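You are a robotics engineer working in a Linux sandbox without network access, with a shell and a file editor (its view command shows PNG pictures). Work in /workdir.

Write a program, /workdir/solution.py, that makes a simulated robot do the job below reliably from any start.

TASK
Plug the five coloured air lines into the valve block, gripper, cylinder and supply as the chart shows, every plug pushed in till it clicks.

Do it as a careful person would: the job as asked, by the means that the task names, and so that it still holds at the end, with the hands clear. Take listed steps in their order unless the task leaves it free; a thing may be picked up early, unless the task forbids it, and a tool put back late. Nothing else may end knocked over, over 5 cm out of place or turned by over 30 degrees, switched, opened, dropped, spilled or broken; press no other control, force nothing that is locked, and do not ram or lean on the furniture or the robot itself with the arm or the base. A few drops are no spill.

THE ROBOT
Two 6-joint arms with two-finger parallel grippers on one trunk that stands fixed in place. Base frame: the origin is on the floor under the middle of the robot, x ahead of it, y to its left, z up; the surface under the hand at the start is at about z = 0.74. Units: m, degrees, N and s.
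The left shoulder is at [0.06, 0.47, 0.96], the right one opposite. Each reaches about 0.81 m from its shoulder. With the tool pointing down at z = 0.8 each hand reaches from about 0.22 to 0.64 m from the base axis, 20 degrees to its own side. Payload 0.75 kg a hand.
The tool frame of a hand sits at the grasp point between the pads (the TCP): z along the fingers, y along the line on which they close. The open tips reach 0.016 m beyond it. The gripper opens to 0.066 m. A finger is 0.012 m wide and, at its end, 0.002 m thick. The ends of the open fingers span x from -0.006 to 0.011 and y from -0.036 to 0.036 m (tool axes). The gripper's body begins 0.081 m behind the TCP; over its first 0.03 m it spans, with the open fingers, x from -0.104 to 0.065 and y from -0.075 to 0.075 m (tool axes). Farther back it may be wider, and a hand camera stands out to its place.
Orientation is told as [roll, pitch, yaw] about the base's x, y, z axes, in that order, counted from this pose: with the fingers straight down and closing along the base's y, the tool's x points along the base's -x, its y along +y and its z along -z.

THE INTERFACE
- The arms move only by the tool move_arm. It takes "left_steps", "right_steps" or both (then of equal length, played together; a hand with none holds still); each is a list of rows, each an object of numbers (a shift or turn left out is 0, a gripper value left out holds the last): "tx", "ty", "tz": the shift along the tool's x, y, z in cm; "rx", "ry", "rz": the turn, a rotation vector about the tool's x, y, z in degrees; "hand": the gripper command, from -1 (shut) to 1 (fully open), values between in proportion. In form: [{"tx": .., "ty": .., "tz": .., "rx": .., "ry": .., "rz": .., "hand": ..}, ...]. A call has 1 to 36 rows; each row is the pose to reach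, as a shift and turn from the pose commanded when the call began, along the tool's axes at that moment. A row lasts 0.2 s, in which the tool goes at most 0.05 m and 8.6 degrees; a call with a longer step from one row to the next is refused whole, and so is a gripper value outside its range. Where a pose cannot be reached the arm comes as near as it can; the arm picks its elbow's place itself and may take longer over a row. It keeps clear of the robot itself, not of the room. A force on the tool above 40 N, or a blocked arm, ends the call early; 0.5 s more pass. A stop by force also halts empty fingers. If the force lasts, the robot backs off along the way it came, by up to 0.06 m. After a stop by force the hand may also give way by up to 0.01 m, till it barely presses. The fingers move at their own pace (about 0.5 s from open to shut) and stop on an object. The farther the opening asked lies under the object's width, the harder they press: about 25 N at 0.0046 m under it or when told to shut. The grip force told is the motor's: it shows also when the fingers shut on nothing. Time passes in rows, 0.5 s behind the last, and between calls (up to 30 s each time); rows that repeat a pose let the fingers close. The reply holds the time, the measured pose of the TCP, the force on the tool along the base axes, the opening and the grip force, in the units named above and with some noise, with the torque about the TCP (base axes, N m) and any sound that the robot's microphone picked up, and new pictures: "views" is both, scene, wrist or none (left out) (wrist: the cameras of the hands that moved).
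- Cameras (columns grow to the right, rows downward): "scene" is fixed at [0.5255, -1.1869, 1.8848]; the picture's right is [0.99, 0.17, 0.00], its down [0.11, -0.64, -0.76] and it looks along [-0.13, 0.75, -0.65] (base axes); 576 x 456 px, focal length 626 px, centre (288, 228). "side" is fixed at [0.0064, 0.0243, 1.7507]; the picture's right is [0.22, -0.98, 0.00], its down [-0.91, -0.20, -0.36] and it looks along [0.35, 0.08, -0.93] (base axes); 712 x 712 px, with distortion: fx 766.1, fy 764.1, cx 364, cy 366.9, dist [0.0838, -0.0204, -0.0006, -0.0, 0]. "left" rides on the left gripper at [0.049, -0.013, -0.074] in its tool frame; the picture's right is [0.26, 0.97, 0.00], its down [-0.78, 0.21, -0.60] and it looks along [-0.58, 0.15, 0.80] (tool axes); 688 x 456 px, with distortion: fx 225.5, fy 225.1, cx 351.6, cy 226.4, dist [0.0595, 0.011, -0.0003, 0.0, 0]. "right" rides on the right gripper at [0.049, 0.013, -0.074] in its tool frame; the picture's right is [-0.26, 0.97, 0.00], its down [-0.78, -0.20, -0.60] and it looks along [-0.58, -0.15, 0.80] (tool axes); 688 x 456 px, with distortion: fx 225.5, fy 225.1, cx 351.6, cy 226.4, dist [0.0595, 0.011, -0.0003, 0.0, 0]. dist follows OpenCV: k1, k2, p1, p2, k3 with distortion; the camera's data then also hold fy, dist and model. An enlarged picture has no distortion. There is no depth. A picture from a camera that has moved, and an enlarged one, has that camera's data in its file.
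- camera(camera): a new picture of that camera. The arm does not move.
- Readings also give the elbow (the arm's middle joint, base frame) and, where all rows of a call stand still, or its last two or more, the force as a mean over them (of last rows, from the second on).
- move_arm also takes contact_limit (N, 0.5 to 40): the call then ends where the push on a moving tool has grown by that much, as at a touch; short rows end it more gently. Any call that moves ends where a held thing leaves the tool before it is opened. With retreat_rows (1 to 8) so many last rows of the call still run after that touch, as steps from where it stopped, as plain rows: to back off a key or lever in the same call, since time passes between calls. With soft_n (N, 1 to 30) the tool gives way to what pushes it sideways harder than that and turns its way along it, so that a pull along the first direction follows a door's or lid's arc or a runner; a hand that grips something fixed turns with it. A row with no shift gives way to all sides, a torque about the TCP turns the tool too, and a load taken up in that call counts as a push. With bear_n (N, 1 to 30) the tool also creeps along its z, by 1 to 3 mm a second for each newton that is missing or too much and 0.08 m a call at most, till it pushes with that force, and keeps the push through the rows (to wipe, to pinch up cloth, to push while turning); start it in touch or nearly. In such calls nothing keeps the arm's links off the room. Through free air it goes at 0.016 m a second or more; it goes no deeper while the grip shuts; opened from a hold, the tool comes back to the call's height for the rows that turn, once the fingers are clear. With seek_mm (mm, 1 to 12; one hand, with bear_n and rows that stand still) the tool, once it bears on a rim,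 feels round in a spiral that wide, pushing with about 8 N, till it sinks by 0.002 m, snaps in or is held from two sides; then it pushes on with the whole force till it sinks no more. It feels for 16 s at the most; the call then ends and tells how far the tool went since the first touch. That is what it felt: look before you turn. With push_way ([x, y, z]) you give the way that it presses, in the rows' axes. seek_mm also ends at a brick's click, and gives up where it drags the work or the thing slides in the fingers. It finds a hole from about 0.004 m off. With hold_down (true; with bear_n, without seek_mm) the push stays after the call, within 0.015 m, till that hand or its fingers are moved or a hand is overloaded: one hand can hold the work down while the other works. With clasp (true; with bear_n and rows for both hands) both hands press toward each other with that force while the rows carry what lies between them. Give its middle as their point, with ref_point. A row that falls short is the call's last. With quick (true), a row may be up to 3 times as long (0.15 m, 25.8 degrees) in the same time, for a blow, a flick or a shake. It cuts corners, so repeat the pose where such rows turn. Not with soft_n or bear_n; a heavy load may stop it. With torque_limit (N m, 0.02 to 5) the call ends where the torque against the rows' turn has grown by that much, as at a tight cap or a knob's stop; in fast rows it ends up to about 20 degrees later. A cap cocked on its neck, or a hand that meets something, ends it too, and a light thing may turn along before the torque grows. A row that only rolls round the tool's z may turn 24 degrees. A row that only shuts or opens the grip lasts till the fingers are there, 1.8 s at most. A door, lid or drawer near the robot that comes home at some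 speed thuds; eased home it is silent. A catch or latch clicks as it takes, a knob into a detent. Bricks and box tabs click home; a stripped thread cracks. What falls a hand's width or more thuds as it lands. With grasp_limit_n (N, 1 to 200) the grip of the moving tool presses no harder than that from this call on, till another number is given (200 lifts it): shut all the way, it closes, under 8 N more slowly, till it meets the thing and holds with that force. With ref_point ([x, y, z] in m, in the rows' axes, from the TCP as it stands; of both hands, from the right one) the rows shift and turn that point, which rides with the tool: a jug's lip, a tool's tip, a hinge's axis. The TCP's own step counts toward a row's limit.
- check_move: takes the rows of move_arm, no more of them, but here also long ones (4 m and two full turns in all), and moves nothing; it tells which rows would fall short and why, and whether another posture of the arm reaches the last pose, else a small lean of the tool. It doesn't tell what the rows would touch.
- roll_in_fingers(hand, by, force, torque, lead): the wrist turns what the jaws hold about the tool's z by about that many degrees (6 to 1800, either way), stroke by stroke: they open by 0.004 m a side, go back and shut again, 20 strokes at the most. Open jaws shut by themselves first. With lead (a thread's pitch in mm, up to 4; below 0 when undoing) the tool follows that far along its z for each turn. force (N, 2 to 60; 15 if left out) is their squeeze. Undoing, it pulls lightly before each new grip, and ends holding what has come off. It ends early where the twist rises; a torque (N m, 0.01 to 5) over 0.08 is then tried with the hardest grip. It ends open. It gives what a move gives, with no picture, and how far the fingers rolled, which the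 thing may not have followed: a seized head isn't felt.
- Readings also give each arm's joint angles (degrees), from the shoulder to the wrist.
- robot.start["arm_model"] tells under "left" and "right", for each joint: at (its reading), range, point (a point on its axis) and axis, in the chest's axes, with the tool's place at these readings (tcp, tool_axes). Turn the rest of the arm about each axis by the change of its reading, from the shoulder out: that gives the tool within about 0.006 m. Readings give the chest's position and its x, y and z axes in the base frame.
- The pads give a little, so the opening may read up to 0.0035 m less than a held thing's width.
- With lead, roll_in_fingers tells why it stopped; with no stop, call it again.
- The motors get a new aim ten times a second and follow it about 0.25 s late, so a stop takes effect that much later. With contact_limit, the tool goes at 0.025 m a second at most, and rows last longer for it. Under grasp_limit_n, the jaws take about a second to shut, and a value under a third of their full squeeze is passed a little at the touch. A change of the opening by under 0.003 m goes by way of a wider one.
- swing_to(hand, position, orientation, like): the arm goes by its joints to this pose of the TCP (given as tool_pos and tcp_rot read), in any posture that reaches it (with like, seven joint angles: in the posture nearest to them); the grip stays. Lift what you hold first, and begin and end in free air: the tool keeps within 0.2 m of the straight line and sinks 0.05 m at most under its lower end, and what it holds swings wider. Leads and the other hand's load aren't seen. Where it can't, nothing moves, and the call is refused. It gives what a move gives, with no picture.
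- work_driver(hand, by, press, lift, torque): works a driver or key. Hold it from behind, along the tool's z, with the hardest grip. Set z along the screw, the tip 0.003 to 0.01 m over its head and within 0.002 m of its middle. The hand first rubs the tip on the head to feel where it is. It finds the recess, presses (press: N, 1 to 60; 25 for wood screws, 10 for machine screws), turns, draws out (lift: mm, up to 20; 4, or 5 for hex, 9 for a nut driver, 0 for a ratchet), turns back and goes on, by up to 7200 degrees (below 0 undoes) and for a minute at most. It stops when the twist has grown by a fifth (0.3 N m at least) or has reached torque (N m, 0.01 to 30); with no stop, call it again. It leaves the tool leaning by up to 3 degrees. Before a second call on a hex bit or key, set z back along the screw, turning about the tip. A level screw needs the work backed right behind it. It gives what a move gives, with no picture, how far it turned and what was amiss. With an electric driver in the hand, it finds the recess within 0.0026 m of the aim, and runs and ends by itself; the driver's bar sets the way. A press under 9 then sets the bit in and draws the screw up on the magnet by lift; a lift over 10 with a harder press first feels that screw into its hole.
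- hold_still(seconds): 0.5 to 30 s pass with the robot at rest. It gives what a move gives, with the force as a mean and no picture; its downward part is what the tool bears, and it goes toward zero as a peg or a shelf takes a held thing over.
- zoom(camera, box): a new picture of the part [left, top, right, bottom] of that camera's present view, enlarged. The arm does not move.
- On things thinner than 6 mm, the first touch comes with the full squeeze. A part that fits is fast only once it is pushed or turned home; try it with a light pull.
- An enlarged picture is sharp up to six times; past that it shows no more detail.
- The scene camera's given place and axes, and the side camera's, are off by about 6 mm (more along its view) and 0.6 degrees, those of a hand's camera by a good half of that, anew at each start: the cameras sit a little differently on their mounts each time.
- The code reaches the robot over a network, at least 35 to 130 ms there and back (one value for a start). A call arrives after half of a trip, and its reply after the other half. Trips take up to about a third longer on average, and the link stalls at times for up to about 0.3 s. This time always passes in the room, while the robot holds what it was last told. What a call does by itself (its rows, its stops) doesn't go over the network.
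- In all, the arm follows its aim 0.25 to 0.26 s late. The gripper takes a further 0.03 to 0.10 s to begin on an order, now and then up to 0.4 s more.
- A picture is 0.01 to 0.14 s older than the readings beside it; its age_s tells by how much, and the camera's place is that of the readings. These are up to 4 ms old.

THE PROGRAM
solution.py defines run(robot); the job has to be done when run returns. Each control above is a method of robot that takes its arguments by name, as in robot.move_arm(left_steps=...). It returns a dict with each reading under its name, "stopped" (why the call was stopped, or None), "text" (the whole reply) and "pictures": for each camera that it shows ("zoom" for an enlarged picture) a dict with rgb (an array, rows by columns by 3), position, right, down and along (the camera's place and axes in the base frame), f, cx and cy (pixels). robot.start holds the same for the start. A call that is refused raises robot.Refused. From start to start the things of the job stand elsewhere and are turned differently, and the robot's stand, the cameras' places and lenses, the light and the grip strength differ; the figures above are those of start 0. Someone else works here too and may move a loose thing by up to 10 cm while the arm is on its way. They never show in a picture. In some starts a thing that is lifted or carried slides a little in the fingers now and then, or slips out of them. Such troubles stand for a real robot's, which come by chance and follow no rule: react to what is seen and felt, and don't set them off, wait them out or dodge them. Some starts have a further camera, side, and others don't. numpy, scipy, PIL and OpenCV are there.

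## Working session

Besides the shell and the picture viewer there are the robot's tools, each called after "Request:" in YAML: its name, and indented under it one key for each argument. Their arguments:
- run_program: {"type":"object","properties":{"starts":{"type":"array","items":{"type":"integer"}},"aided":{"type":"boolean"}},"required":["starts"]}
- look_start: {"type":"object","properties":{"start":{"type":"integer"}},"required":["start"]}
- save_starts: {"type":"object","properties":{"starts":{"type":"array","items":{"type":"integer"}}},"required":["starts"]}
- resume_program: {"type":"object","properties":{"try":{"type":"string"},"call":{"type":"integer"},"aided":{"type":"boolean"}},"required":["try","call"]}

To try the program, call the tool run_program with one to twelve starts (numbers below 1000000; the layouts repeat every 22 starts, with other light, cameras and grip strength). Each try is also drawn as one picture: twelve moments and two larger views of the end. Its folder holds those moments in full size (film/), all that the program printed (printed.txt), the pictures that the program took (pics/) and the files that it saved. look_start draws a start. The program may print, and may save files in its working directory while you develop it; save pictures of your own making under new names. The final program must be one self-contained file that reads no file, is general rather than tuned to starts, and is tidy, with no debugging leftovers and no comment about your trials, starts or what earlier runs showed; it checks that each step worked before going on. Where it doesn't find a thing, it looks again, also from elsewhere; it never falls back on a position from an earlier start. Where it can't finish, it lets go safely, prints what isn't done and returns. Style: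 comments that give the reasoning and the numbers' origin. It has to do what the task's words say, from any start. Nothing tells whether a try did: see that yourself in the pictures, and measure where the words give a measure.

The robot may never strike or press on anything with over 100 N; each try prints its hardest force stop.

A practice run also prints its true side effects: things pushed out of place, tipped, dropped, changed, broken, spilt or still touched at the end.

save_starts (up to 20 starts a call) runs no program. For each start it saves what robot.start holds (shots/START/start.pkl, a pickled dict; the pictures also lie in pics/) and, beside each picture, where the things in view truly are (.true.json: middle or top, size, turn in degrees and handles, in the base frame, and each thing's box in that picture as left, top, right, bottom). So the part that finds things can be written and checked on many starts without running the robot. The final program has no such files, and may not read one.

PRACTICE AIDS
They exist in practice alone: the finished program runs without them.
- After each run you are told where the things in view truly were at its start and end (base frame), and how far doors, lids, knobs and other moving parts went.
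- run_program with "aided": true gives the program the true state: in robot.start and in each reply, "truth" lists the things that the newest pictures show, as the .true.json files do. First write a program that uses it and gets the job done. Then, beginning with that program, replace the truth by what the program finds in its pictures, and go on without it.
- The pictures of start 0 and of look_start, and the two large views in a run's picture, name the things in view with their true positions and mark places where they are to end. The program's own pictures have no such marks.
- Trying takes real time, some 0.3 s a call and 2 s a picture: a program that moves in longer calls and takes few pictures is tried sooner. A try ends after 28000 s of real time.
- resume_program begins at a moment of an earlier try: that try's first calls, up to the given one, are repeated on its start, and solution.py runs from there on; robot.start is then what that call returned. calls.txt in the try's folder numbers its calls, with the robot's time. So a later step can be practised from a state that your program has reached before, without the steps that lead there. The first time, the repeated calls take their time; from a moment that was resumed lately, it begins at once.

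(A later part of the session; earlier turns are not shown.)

```bash
cd /workdir; ls; ls src dev bak runs | head -120; wc -l src/*.py
```

```text
bak
dev
pics
runs
shots
solution.py
src
start0
v
bak:
001
002
003

dev:
__pycache__
ba0.py
ba1.py
base.py
build.py
c1.py
c2.py
ed.py
h1.py
h2.py
hooks.py
k1.py
kin.py
layouts.py
lib.py
lk.py
lk2.py
logger.py
m2.py
m3.py
mo.py
mont.py
p1.py
p2.py
p3.py
p4.py
p5.py
pl.py
s1.py
s2.py
s3.py
seg.sh
sm.sh
st.py
t1.py
t2.py
t3.py
t4.py
t5.py
t6.py
t7.py
t_hold.py
t_hover.py
u1.py
viz.py
x_hang.py
x_pull.py
x_res.py
x_settle.py

runs:
003_start0
004_start0
006_start0
007_start0
008_start0
009_start1
009_start10
009_start13
009_start16
009_start19
009_start8
010_start0
011_start11
011_start2
011_start3
011_start5
012_start5
013_start11
013_start2
013_start3
013_start5
014_start0
014_start1
014_start11
014_start2
014_start3
014_start4
014_start6
014_start7
015_start0
016_start0
017_start0
018_start7

src:
00_head.py
05_job.py
10_arm.py
20_view.py
25_hand.py
30_ports.py
35_calibrate.py
40_plugs.py
45_room.py
50_scene.py
55_survey.py
60_plan.py
70_work.py
80_run.py
   13 src/00_head.py
   12 src/05_job.py
   83 src/10_arm.py
  114 src/20_view.py
  245 src/25_hand.py
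   87 src/30_ports.py
   53 src/35_calibrate.py
   73 src/40_plugs.py
   64 src/45_room.py
  134 src/50_scene.py
   83 src/55_survey.py
  238 src/60_plan.py
  150 src/70_work.py
   64 src/80_run.py
 1413 total
```

```bash
cd /workdir; mkdir -p bak/004; cp -r src bak/004/; cat src/00_head.py src/05_job.py src/10_arm.py src/20_view.py
```

```text
import copy
import functools
import itertools
import math

import cv2
import numpy as np
from scipy import ndimage, sparse
from scipy.optimize import least_squares
from scipy.sparse.csgraph import dijkstra
from scipy.spatial import cKDTree
from scipy.spatial.transform import Rotation


# The ports in the order in which they stand, and in which the chart draws them, from left to
# right, each with its distance (m) along the row from the first; measured on the units.
PORTS = {"AIR": 0.0, "OPEN": 0.0786, "CLOSE": 0.1226, "A": 0.2076, "B": 0.2496, "P": 0.2916,
         "C": 0.3336, "D": 0.3756, "PUSH": 0.4866, "PULL": 0.5466}
ALONG = np.array(list(PORTS.values()))
# The chart's five lines.
LINES = {"yellow": ("AIR", "P"), "green": ("OPEN", "B"), "blue": ("CLOSE", "A"),
         "red": ("C", "PULL"), "black": ("D", "PUSH")}
TABLE = 0.740
PORT_Z = TABLE + 0.040
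LYING_Z = TABLE + 0.007     # a plug is 14 mm across its flats
def rx(a):
    c, s = math.cos(a), math.sin(a)
    return np.array([[1, 0, 0], [0, c, -s], [0, s, c]])


def ry(a):
    c, s = math.cos(a), math.sin(a)
    return np.array([[c, 0, s], [0, 1, 0], [-s, 0, c]])


def rz(a):
    c, s = math.cos(a), math.sin(a)
    return np.array([[c, -s, 0], [s, c, 0], [0, 0, 1]])


def turn(vector):
    return cv2.Rodrigues(np.asarray(vector, float))[0]


def turn_vector(R):
    return Rotation.from_matrix(R).as_rotvec()


def unit(v):
    v = np.asarray(v, float)
    return v / np.linalg.norm(v, axis=-1, keepdims=True)


def wrap(a):
    return (a + math.pi) % (2 * math.pi) - math.pi


DOWN = np.diag([-1.0, 1.0, -1.0])   # the tool's axes with the fingers straight down


def attitude(yaw, tilt=0.0, lean=0.0):
    """Tool axes for a plug that points along yaw: the fingers slant toward its tip by tilt,
    and the hand leans about the plug's axis, to the plug's right, by lean (radians)."""
    return rz(yaw) @ rx(lean) @ ry(-tilt) @ DOWN


class Chain:
    """Kinematics of one arm: waist, shoulder, elbow and a wrist whose three axes meet."""

    def __init__(self, model, chest):
        used = [0, 1, 3, 4, 5, 6]    # the third of the seven joints is fixed
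        point = np.array(model["point"])[used]
        at = np.radians(model["at"])[used]
        mirror = np.sign(model["axis"][0][2])
        self.sign = np.array([mirror, 1, 1, mirror, 1, mirror])
        self.range = np.radians(model["range"])[used]
        self.shoulder = point[1] + chest
        upper = point[2] - point[1]
        self.upper = np.linalg.norm(upper)
        self.fore = np.linalg.norm(point[4] - point[2])
        self.hand = np.linalg.norm(np.array(model["tcp"]) - point[4])
        out = rz(mirror * at[0]).T @ upper
        self.bend = math.atan2(out[0], out[2]) - at[1]   # the upper arm's slant at reading 0

    def forward(self, q):
        a = q * self.sign
        waist = rz(a[0])
        fore = waist @ ry(a[1] + a[2])
        R = fore @ rz(a[3]) @ ry(a[4]) @ rz(a[5])
        elbow = self.shoulder + self.upper * (waist @ ry(a[1] + self.bend))[:, 2]
        return elbow + self.fore * fore[:, 2] + self.hand * R[:, 2], R

    def stretch(self, p, R):
        """How far the wrist is from the shoulder, as a share of the straight arm."""
        return np.linalg.norm(p - self.hand * R[:, 2] - self.shoulder) / (self.upper + self.fore)

    def inverse(self, p, R):
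        """Elbow-up joints for a pose; out of reach, those of the straight arm."""
        w = p - self.hand * R[:, 2] - self.shoulder
        waist = math.atan2(w[1], w[0])
        d = min(np.linalg.norm(w), self.upper + self.fore - 1e-6)
        inner = math.acos(np.clip((self.upper ** 2 + d * d - self.fore ** 2) / (2 * self.upper * d), -1, 1))
        outer = math.acos(np.clip((self.fore ** 2 + d * d - self.upper ** 2) / (2 * self.fore * d), -1, 1))
        line = math.atan2(math.hypot(w[0], w[1]), w[2])
        shoulder, fore = line - inner - self.bend, line + outer
        M = (rz(waist) @ ry(fore)).T @ R
        return self.sign * [waist, shoulder, fore - shoulder, math.atan2(M[1, 2], M[0, 2]),
                            math.acos(np.clip(M[2, 2], -1, 1)), math.atan2(M[2, 1], -M[2, 0])]

class View:
    """An enlarged picture (a plain pinhole), white-balanced, with the camera's place and axes."""

    def __init__(self, picture, place=None, axes=None):
        rgb = picture["rgb"].astype(np.float32)
        top, low = rgb.max(2), rgb.min(2)
        grey = (top > 70) & (top < 250) & (low > 0.72 * top)    # table, steel and paper
        if grey.sum() > 500:
            cast = np.median(rgb[grey] / rgb[grey].mean(1, keepdims=True), 0)
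            rgb = np.where(top[..., None] < 250, rgb / cast, np.minimum(rgb / np.minimum(cast, 1), 255))
        self.rgb = rgb.astype(np.float32)
        self.f, self.centre = picture["f"], np.array([picture["cx"], picture["cy"]])
        self.place, self.axes = (place, axes) if place is not None else camera_pose(picture)

    def project(self, points):
        local = (points - self.place) @ self.axes
        return self.centre + self.f * local[..., :2] / np.maximum(local[..., 2:], 1e-3)

    def rays(self, pixels):
        flat = (np.asarray(pixels, float) - self.centre) / self.f
        return unit(np.concatenate([flat, np.ones_like(flat[..., :1])], -1) @ self.axes.T)

    def on_level(self, pixels, z):
        rays = self.rays(pixels)
        return self.place + rays * (z - self.place[2]) / np.minimum(rays[..., 2:], -1e-3)

    def holds(self, pixels, margin=0):
        size = np.array(self.rgb.shape[1::-1]) - 1
        return ((pixels >= margin) & (pixels <= size - margin)).all(-1)


def camera_pose(picture):
    u, _, vt = np.linalg.svd(np.column_stack([picture[k] for k in ("right", "down", "along")]))
    return np.array(picture["position"], float), u @ vt


def sample(image, pixels):
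    """The picture's values at pixels of any shape; 0 outside it."""
    flat = np.asarray(pixels, np.float32).reshape(-1, 2)
    count = len(flat)
    flat = np.pad(flat, ((0, -count % 1024), (0, 0))).reshape(-1, 1024, 2)
    values = cv2.remap(image, flat, None, cv2.INTER_LINEAR).reshape(-1, *image.shape[2:])
    return values[:count].reshape(*np.shape(pixels)[:-1], *image.shape[2:])


def ramp(x, zero, one):
    return np.clip((x - zero) / (one - zero), 0, 1)


def hue_near(rgb, hue, width):
    """1 where the hue is within width of the given one, fading out over half as much again."""
    off = np.abs((cv2.cvtColor(rgb, cv2.COLOR_RGB2HSV)[..., 0] - hue + 180) % 360 - 180)
    return ramp(off, 1.5 * width, width)


def saturation(rgb):
    top = rgb.max(-1)
    return (top - rgb.min(-1)) / (top + 20)    # the 20 keeps the grain of dark parts colourless


def brass(rgb):
    return (hue_near(rgb, 42, 12) * ramp(saturation(rgb), 0.1, 0.7)).astype(np.float32)


def fit_outline(sights, parts, start, doubt, reaches):
    """Fit convex solids to their outlines in pictures.

    sights: (view, image that is 1 on the solids, image that is 0 where they may be hidden);
    parts(x): each solid's corners; start and doubt: x as expected, and how far off it may be;
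    reaches: how far from the outline an edge is sought, round by round (m).
    Gives x and the share of the visible outline that lies on an edge."""
    x, share = np.array(start, float), 0.0
    for reach in reaches:
        solids = parts(x)
        nudged = [parts(x + 0.01 * step) for step in np.diag(doubt)]
        slopes, misses, weights, shown = [], [], [], []
        for view, image, seen in sights:
            for k, corners in enumerate(solids):
                pixels = view.project(corners)
                moves = np.stack([view.project(other[k]) - pixels for other in nudged], -1) / 0.01
                pixel = ((corners.mean(0) - view.place) @ view.axes[:, 2]) / view.f    # its size, m
                a = cv2.convexHull(pixels.astype(np.float32), returnPoints=False)[:, 0]
                b = np.roll(a, -1)
                ends = np.concatenate([[0], np.cumsum(np.linalg.norm(pixels[b] - pixels[a], axis=1))])
                walk = np.linspace(0, ends[-1], int(np.clip(ends[-1] * pixel / 0.0008, 8, 400)), endpoint=False)
                side = np.searchsorted(ends, walk, "right") - 1
                a, b, t = a[side], b[side], ((walk - ends[side]) / np.diff(ends)[side])[:, None]
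                points = (1 - t) * pixels[a] + t * pixels[b]
                outward = unit(pixels[b] - pixels[a]) @ [[0, -1], [1, 0]]
                span = np.arange(-int(reach / pixel) - 4, int(reach / pixel) + 5)
                probes = points[:, None] + outward[:, None] * span[:, None]
                clear = view.holds(probes, 1) * (1 if seen is None else sample(seen, probes))
                clear = ndimage.minimum_filter1d(clear, 5) > 0.5
                fall = -5 * ndimage.gaussian_filter1d(sample(image, probes), 1.5, order=1) * clear
                peak = np.clip((fall * np.exp(-0.7 * (span * pixel / reach) ** 2)).argmax(1), 1, len(span) - 2)
                before, top, after = (fall[np.arange(len(peak)), peak + i] for i in (-1, 0, 1))
                between = np.clip(0.5 * (after - before) / np.maximum(2 * top - before - after, 1e-6), -1, 1)
                slopes.append(np.einsum("ni,nij->nj", outward, (1 - t[..., None]) * moves[a] + t[..., None] * moves[b]) * pixel)
                misses.append((span[peak] + between) * pixel)
                weights.append(ramp(top, 0.15, 0.5))
                shown.append(clear[:, len(span) // 2] * (k == 0))
        slopes, misses, weights, shown = map(np.concatenate, (slopes, misses, weights, shown))
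        # Stray edges lose their say as the fit moves off them. Points along an edge err together,
        # so each counts only to 1 mm, though an edge is sharp to a fifth of that.
        step = np.zeros(len(x))
        for scale in (1.0, 0.6, 0.4, 0.25, 0.25):
            left = misses - slopes @ step
            trust = weights / (1 + (left / max(scale * reach, 0.0002)) ** 2) ** 2 / 0.001 ** 2
            step = np.linalg.solve((slopes.T * trust) @ slopes + np.eye(len(x)),
                                   (slopes.T * trust) @ misses - (x - start) / doubt)
        x += step * doubt
        share = (shown * weights * ramp(np.abs(misses - slopes @ step), 0.001, 0.0004)).sum() / max(shown.sum(), 20)
    return x, share
```

```bash
cd /workdir; cat src/25_hand.py src/30_ports.py src/35_calibrate.py
```

```text
OPEN = 0.066
STIFFNESS = np.array([120, 600, 560, 50, 120, 25])    # N m per radian: the motors' torque over their lag
TIP = np.array([0.004, 0.0, 0.0148])    # the middle of the fingers' ends, in the tool frame
PLATFORM = np.array([0.163, 0.82])      # x and z of the edge of the robot's own platform


def finger(width, side):
    """Corners of one finger's last 55 mm in the tool frame, as fitted to its outline."""
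    corners = np.array([[9.0, -0.3, 14.8], [-0.9, -0.3, 14.8], [9.0, 1.2, 14.8], [-0.9, 1.2, 14.8],
                        [17.0, 5.5, -40.2], [-21.4, 5.5, -40.2], [18.7, 29.0, -40.2], [-21.4, 29.0, -40.2]]) / 1000
    return (corners + [0, width / 2, 0]) * [1, side, 1]


def lattice(x, y, z, gap=0.013):
    """Points on the faces of a box, given in mm."""
    axes = [np.linspace(a / 1000, b / 1000, 2 + int((b - a) / 1000 / gap)) for a, b in (x, y, z)]
    points = np.stack(np.meshgrid(*axes), -1).reshape(-1, 3)
    return points[((points == points.min(0)) | (points == points.max(0))).any(1)]


@functools.lru_cache(None)
def hand_points(width, own):
    """Points on the fingers and on the rest of the gripper, in the tool frame."""
    fingers = []
    for side in (1, -1):
        corners = finger(width, side)
        for share in np.linspace(0, 1, 9):
            level = (1 - share) * corners[:4] + share * corners[4:]
            fingers += [level, (level[::2] + level[1::2]) / 2]
    half = 500 * width
    rest = [lattice((-28, 28), (half + 8, half + 29), (-74, -48)),      # knuckles
            lattice((-28, 28), (-half - 29, -half - 8), (-74, -48)),
            lattice((-19, 19), (-75, 75), (-95, -74)),                  # rail
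            lattice((-42, 25), (-30, 30), (-110, -85), 0.02),           # motor
            lattice((-118, -62), (-25, 25), (-112, -88), 0.02),         # housing in front
            lattice((38, 64), (-13 * own - 12, -13 * own + 12), (-85, -73), 0.02)]    # camera
    return np.vstack(fingers), np.vstack(rest)


def uncovered(view, solids, margin=0.0008):
    """An image that is 0 where these convex solids, or the margin round them, hide the scene."""
    mask = np.ones(view.rgb.shape[:2], np.float32)
    for corners in solids:
        hull = cv2.convexHull(np.round(view.project(corners)).astype(np.int32))
        cv2.fillConvexPoly(mask, hull, 0)
        cv2.polylines(mask, [hull], True, 0, 1 + int(2 * margin * view.f / 0.09))    # 0.09 m from the lens
    return mask


class Failed(Exception):
    """A step did not work; the text says how that showed."""


class Arm:
    """One arm with its camera. Poses are true ones: the readings' errors are taken out."""

    def __init__(self, robot, side):
        self.robot, self.side = robot, side
        self.own = 1 if side == "left" else -1      # toward its own side of the table, along y
        self.chain = Chain(robot.start["arm_model"][side], np.array(robot.start["chest position"]))
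        self.rest = np.array([0.25, 0.45 * self.own, 1.05]), attitude(0)    # out of the other's way and sight
        p, R = self.read(robot.start)
        place, axes = camera_pose(robot.start["pictures"][side])
        self.mount = R.T @ (place - p), R.T @ axes  # the camera in the tool frame, as told
        self.true_mount = self.mount                # and as the fingers show it
        self.errors = np.zeros(len(ERROR_SIZES))
        self.aim = self.joints.copy()               # the joints of the commanded pose

    def read(self, reply):
        p = np.array(reply[self.side + "_tool_pos"])
        R = Rotation.from_euler("xyz", reply[self.side + "_tcp_rot"], degrees=True).as_matrix() @ DOWN
        self.joints = self.chain.inverse(p, R)      # finer than the joint angles told
        self.width = reply[self.side + "_width"]
        self.force = np.array(reply[self.side + "_ft_force"])
        return p, R

    def bent(self, joints, errors):
        """How far the links truly are from these joint readings: an offset, and sag under gravity."""
        a = joints * self.chain.sign
        fore = self.chain.fore * math.sin(a[1] + a[2])
        upper = self.chain.upper * math.sin(a[1] + self.chain.bend)
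        down = -(ry(a[1] + a[2]) @ rz(a[3]))[2]
        hand = np.cross(ry(a[4])[:, 2], down)
        load = np.array([0, upper + fore, fore, hand[2], hand[1], 0])
        return (errors[:6] + errors[6:12] * load) * self.chain.sign

    def pose(self, joints=None, errors=None):
        joints = self.joints if joints is None else joints
        errors = self.errors if errors is None else errors
        p, R = self.chain.forward(joints + self.bent(joints, errors))
        return p + R @ errors[15:], R

    def joints_for(self, p, R):
        joints = self.chain.inverse(p - R @ self.errors[15:], R)
        return joints - self.bent(joints, self.errors)

    def reaches(self, p, R):
        """With a margin to the joints' ends, and to a straight arm or wrist, where they race.
        The robot also keeps the hand, as it reads it, 20 mm from its platform."""
        joints, margin = self.joints_for(p, R), math.radians(5)
        if p[0] < 0.33 and p[2] < 0.88:
            read, axes = self.chain.forward(joints)
            points = np.vstack(hand_points(0.026, self.own)) @ axes.T + read
            if np.linalg.norm(np.maximum(points[:, ::2] - PLATFORM, 0), axis=1).min() < 0.02:
                return False
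        return (self.chain.stretch(p, R) < 0.985 and joints[4] > 2 * margin
                and (joints > self.chain.range[:, 0] + margin).all() and (joints < self.chain.range[:, 1] - margin).all())

    def camera(self, joints=None, errors=None):
        errors = self.errors if errors is None else errors
        p, R = self.pose(joints, errors)
        twist = R @ turn(errors[12:15])    # about the fingertips, which stay where they were seen
        return p + R @ TIP + twist @ (self.true_mount[0] - TIP), twist @ self.true_mount[1]

    def look(self, box):
        """An enlarged picture; box is as for the left hand's camera, and mirrored for the right."""
        if self.own < 0:
            middle = self.robot.start["pictures"][self.side]["cx"]
            box = [2 * middle - box[2], box[1], 2 * middle - box[0], box[3]]
        picture = self.robot.zoom(camera=self.side, box=[int(b) for b in box])["pictures"]["zoom"]
        place, axes = camera_pose(picture)
        R = axes @ self.mount[1].T
        self.joints = self.chain.inverse(place - R @ self.mount[0], R)    # the arm creeps a little after a move
        view = View(picture, *self.camera())
        view.joints, view.tool = self.joints, self.pose()
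        p, R = view.tool
        view.seen = uncovered(view, [finger(self.width, side) @ R.T + p for side in (1, -1)])
        return view

    def lag(self, joints):
        """How far the command leads each joint when that turns down and when it turns up.

        Friction holds a joint till its command is this far ahead (degrees, from the readings);
        the shoulder also hangs under its command, the more the farther it reaches."""
        p, R = self.chain.forward(joints)
        reach = np.linalg.norm((p - self.chain.hand * R[:, 2] - self.chain.shoulder)[:2])
        return np.radians([-0.15, -2.4 * reach, -0.5, -0.22, -0.3, -0.17]), np.radians([0.15, 0.45, 0.5, 0.22, 0.3, 0.17])

    def follow(self, path, width=None, may_stop=False):
        """Run through these joint readings, a row each, leading every joint by its friction."""
        path = np.array(path)
        travel = np.abs(np.diff(np.vstack([self.joints, path]), axis=0)).sum(0)
        far = travel > math.radians(1.5)
        lead, last, aims = self.aim - self.joints, self.joints, []
        for joints in path:
            down, up = self.lag(joints)
            way = np.where(np.abs(joints - last) > math.radians(0.08), np.sign(joints - last), 0)
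            # On a short way a joint that has needed more lead than that keeps it.
            lead = np.where(way > 0, np.where(far, up, np.maximum(lead, up)),
                            np.where(way < 0, np.where(far, down, np.minimum(lead, down)), lead))
            last = np.where(way != 0, joints, last)
            aims.append(joints + lead)
        reply = self.command(aims, width)
        if reply["stopped"] and not may_stop:
            raise Failed("the arm was stopped")
        # The commanded pose is never told, so long moves pull its estimate toward the known lag.
        if not reply["stopped"]:
            self.aim += 0.4 * far * (self.joints + lead - self.aim)
        return reply

    def command(self, aims, width=None, **options):
        """Send the commanded joints as rows, split where a row would be over 50 mm or 8.6 degrees."""
        def split(a, b):
            (p0, R0), (p1, R1) = self.chain.forward(a), self.chain.forward(b)
            if np.linalg.norm(p1 - p0) < 0.048 and np.linalg.norm(turn_vector(R0.T @ R1)) < math.radians(8.3):
                return [b]
            return split(a, (a + b) / 2) + split((a + b) / 2, b)

        poses = [pose for a, b in zip([self.aim, *aims], aims) for pose in split(a, b)]
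        heard = []
        for first in range(0, len(poses), 36):
            p0, R0 = self.chain.forward(self.aim)
            rows = []
            for self.aim in poses[first:first + 36]:
                p, R = self.chain.forward(self.aim)
                step = [*(100 * (p - p0) @ R0), *np.degrees(turn_vector(R0.T @ R))]
                rows.append(dict(zip(("tx", "ty", "tz", "rx", "ry", "rz"), map(float, step))))
                if width is not None:
                    rows[-1]["hand"] = float(np.clip(2 * width / OPEN - 1, -1, 1))
            reply = self.robot.move_arm(**{self.side + "_steps": rows}, **options)
            self.read(reply)
            heard.append(reply.get("heard", ""))
            if "now the measured one" in reply["text"]:
                self.aim = self.joints.copy()
            elif "out of reach" in reply["text"] and np.abs(self.aim - self.joints).max() > math.radians(1.5):
                self.aim = self.joints + np.mean(self.lag(self.joints), 0)
            if reply["stopped"]:
                break
        return {"stopped": reply["stopped"], "heard": " ".join(heard)}

    def grip(self, width, force=200):
        return self.command([self.aim], width, grasp_limit_n=force)

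    def relax(self):
        """Stay here, and press on nothing."""
        self.command([self.joints + np.mean(self.lag(self.joints), 0)])

    def give(self, joints, force):
        """How far the joints yield when the fingertips push with this force."""
        tip = lambda joints: (lambda p, R: p + R @ TIP)(*self.chain.forward(joints))
        levers = np.array([tip(joints + step) - tip(joints) for step in 1e-4 * np.eye(6)]) / 1e-4
        return levers @ force / STIFFNESS

    def swing(self, p, R, **options):
        """By the joints, which keeps within reach all the way; both ends must be high and clear."""
        goal = self.joints_for(p, R)
        return self.follow(self.joints + eased(self.rows_to(p, R, 0.04))[:, None] * (goal - self.joints), **options)

    def rows_to(self, p, R, step):
        p0, R0 = self.pose()
        return int(max(np.linalg.norm(p - p0) / step, np.linalg.norm(turn_vector(R0.T @ R)) / math.radians(7))) + 1

    def slide(self, p, R, step=0.02, **options):
        """In a straight line."""
        p0, R0 = self.pose()
        twist = turn_vector(R0.T @ R)
        return self.follow([self.joints_for(p0 + t * (p - p0), R0 @ turn(t * twist))
                            for t in eased(self.rows_to(p, R, step))], **options)

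    def settle(self, p, R, within, **options):
        """Slide to a pose till the arm is within (x, y, z) of it, as each move scatters by 1 mm,
        or till the table bears the fingers: friction alone reads under 8 N upward."""
        for _ in range(4):
            self.slide(p, R, **options)
            if self.force[2] > 16:
                self.command([self.aim + self.give(self.joints, [0, 0, self.force[2] - 12])])
                break
            if self.force[2] > 9 or (np.abs(self.pose()[0] - p) < within).all():
                break

    def back_off(self, distance, **options):
        """Draw the fingers out the way that they point."""
        p, R = self.pose()
        self.slide(p - distance * R[:, 2], R, step=0.015, **options)


def eased(count):
    """Shares of the way for so many rows, the last split in two so that the arm arrives gently."""
    return np.append(np.arange(1, count), [count - 0.3, count]) / count


# What the readings may be off by: six joint offsets, six sags per unit of load and the camera's
# three turns on its mount (radians), and the fingers' place on the wrist (m).
ERROR_SIZES = np.append(np.radians([0.6, 0.5, 0.5, 2.5, 2.5, 2.5, 1e-3, 1.2, 1.2, 0.4, 0.4, 1e-3, 0.4, 0.4, 0.1]), [0.001] * 3)

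BORE = 0.0038       # radius of the dark middle of a port
# A port's brass from the mouth back, fitted to its outline: radius, corners round it, depth.
PORT_RINGS = (0.0072, 24, 0.0), (0.008, 24, 0.0008), (0.0088, 6, 0.004), (0.0088, 6, 0.0095)


def circle(radius, count):
    angle = 2 * math.pi * np.arange(count) / count
    return radius * np.column_stack([np.sin(angle), np.cos(angle)])


def port_near(view, image, guess, reach, seen=None):
    """The port nearest to a point: the pixel of its bore and how well it fits (0 to 1).

    The picture is laid onto the plane of the mouth and compared with the port's outline from
    that side. Parts that the fingers or the plug hide (seen is 0) don't count."""
    step, size = 0.00025, 84
    ray = guess - view.place
    drift = -ray[1:] / ray[0]    # how a point behind the mouth shifts in the mouth's plane
    corners = np.vstack([circle(r, n) + drift * depth for r, n, depth in PORT_RINGS])
    middle = np.round((corners.min(0) + corners.max(0)) / 2 / step) * step
    shape = np.zeros((2 * size + 1, 2 * size + 1), np.uint8)
    dots = lambda points: np.round(((points - middle) / step + size) * 16).astype(np.int32)
    cv2.fillConvexPoly(shape, cv2.convexHull(dots(corners)), 255, cv2.LINE_AA, 4)
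    cv2.fillConvexPoly(shape, dots(circle(BORE, 24)), 0, cv2.LINE_AA, 4)
    blur = 0.9 * np.linalg.norm(ray) / view.f / step
    shape = cv2.GaussianBlur(shape.astype(np.float32) / 255, (0, 0), blur, sigmaY=blur / unit(ray)[0])
    window = cv2.dilate((shape > 0.3).astype(np.uint8), np.ones((5, 5)), iterations=7).astype(np.float32)

    half = size + int(reach / step)
    dy, dz = np.meshgrid(*[np.arange(-half, half + 1) * step] * 2)
    pixels = view.project(guess + np.stack([0 * dy, dy + middle[0], dz + middle[1]], -1))
    weight = view.holds(pixels).astype(np.float32) * (1 if seen is None else sample(seen, pixels))
    patch = sample(image, pixels)
    total = lambda a, b: cv2.matchTemplate(a * weight, b * window, cv2.TM_CCORR)
    n = total(1, 1) + 1
    a, b = total(patch, 1) / n, total(1, shape) / n
    spread = (total(patch ** 2, 1) / n - a * a + 0.003) * (total(1, shape ** 2) / n - b * b + 0.003)
    score = (total(patch, shape) / n - a * b) / np.sqrt(spread)
    score *= ramp(total(1, shape) / shape.sum(), 0.1, 0.4 if seen is not None else 1.0)
    row, column = np.unravel_index(score.argmax(), score.shape)
    shift = (np.array([0, column, row]) - [0, half - size, half - size]) * step
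    return view.project(guess + shift), float(score.max())


def find_bores(view):
    """The pixels of the bores of all ports that are in plain view."""
    image = brass(view.rgb)
    count, _, stats, middles = cv2.connectedComponentsWithStats((image > 0.5).astype(np.uint8))
    found = []
    for blob in range(1, count):
        guess = view.on_level(middles[blob], PORT_Z)
        ray = guess - view.place
        slant = (unit(ray) @ view.axes[:, 2]) ** 3
        area = stats[blob, cv2.CC_STAT_AREA] * slant * (np.linalg.norm(ray) / view.f) ** 2
        # A whole port shows some 280 square mm; seen from over 68 degrees off, its bore is lost.
        if 110e-6 < area < 350e-6 and unit(ray)[0] > 0.37:
            pixel, fit = port_near(view, image, guess - [0.005, 0, 0], 0.004)
            if fit > 0.86:
                found.append(pixel)
    return np.array(found).reshape(-1, 2)


def name_bores(points):
    """Tell the ports apart by their spacing: {index of the port: index of the point}.

    A camera that is tilted 6 degrees from its reading stretches the row by up to 15 % and
    unevenly, so each pair of points is tried as each pair of ports, with several such warps."""
    best, best_score = {}, 0
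    order = np.argsort(-points[:, 1])
    for i, j in itertools.combinations(order, 2):
        span = points[j] - points[i]
        length = np.linalg.norm(span)
        if abs(span[0]) > 0.3 * length:
            continue
        for a, b in itertools.combinations(range(len(ALONG)), 2):
            if not 0.85 < length / (ALONG[b] - ALONG[a]) < 1.15:
                continue
            for warp in (-0.3, -0.15, 0, 0.15, 0.3):
                along = (ALONG - ALONG[a]) / (1 + warp * (ALONG - ALONG[a]))
                places = points[i] + np.outer(along / along[b], span)
                apart = np.linalg.norm(places[:, None] - points, axis=2)
                score = ramp(apart.min(1), 0.007, 0.0).sum()
                if score > best_score:
                    best_score = score
                    best = {k: int(apart[k].argmin()) for k in range(len(ALONG)) if apart[k].min() < 0.005}
    return best

class Row:
    """Where the row of ports stands: its first mouth, and the way (yaw) that plugs go in."""

    def __init__(self, x, y, yaw):
        self.state = np.array([x, y, yaw])
        self.yaw, self.axes = yaw, rz(yaw)
        self.origin = np.array([x, y, TABLE])
        self.mouths = self.world(np.column_stack([0 * ALONG, -ALONG, 0 * ALONG + PORT_Z - TABLE]))

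    def world(self, points):
        return self.origin + points @ self.axes.T

    def local(self, points):
        return (points - self.origin) @ self.axes

    def mouth(self, port):
        return self.mouths[list(PORTS).index(port)]


def find_fingers(arm, views):
    """Place the camera on the hand by the open fingers: they alone are dark in every picture."""
    light = np.max([v.rgb.max(2) / np.percentile(v.rgb.max(2), 80) for v in views], 0)
    view = copy.copy(views[0])
    view.place, view.axes = arm.mount
    fingers = lambda x: [(finger(OPEN, side) - TIP - x[:3]) @ turn(x[3:]) + TIP for side in (-arm.own, arm.own)]
    x, share = fit_outline([(view, ramp(light, 0.9, 0.3).astype(np.float32), None)], fingers, np.zeros(6),
                           np.array([0.004] * 3 + [0.01] * 3), (0.012, 0.008, 0.004, 0.002, 0.001, 0.001))
    if share > 0.6:
        arm.true_mount = TIP + x[:3] + turn(x[3:]) @ (arm.mount[0] - TIP), turn(x[3:]) @ arm.mount[1]
    return share


def adjust(row, sightings):
    """The row and the arms' errors that best explain {arm: [(view, ports, pixels), ...]}."""
    arms, size = list(sightings), len(ERROR_SIZES)
    scale = np.concatenate([[1, 1, 0.05]] + [ERROR_SIZES] * len(arms))

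    def misses(x):
        mouths, out = Row(*x[:3]).mouths, []
        for arm, errors in zip(arms, x[3:].reshape(-1, size)):
            for view, ports, pixels in sightings[arm]:
                place, axes = arm.camera(view.joints, errors)
                local = (mouths[ports] - place) @ axes
                off = local[:, :2] - local[:, 2:] * (pixels - view.centre) / view.f
                out.append((off * unit(local)[:, 2:]).ravel() / 0.0004)    # a sighting is good to 0.4 mm
        return np.concatenate(out + [x[2:] / scale[2:]])

    start = np.concatenate([row.state] + [arm.errors for arm in arms])
    fit = least_squares(misses, start, x_scale=scale, loss="soft_l1", f_scale=2.0)
    for arm, errors in zip(arms, fit.x[3:].reshape(-1, size)):
        arm.errors = errors
    return Row(*fit.x[:3]), 0.0004 * np.sqrt(np.mean(fit.fun[:2 - len(start)] ** 2))
```

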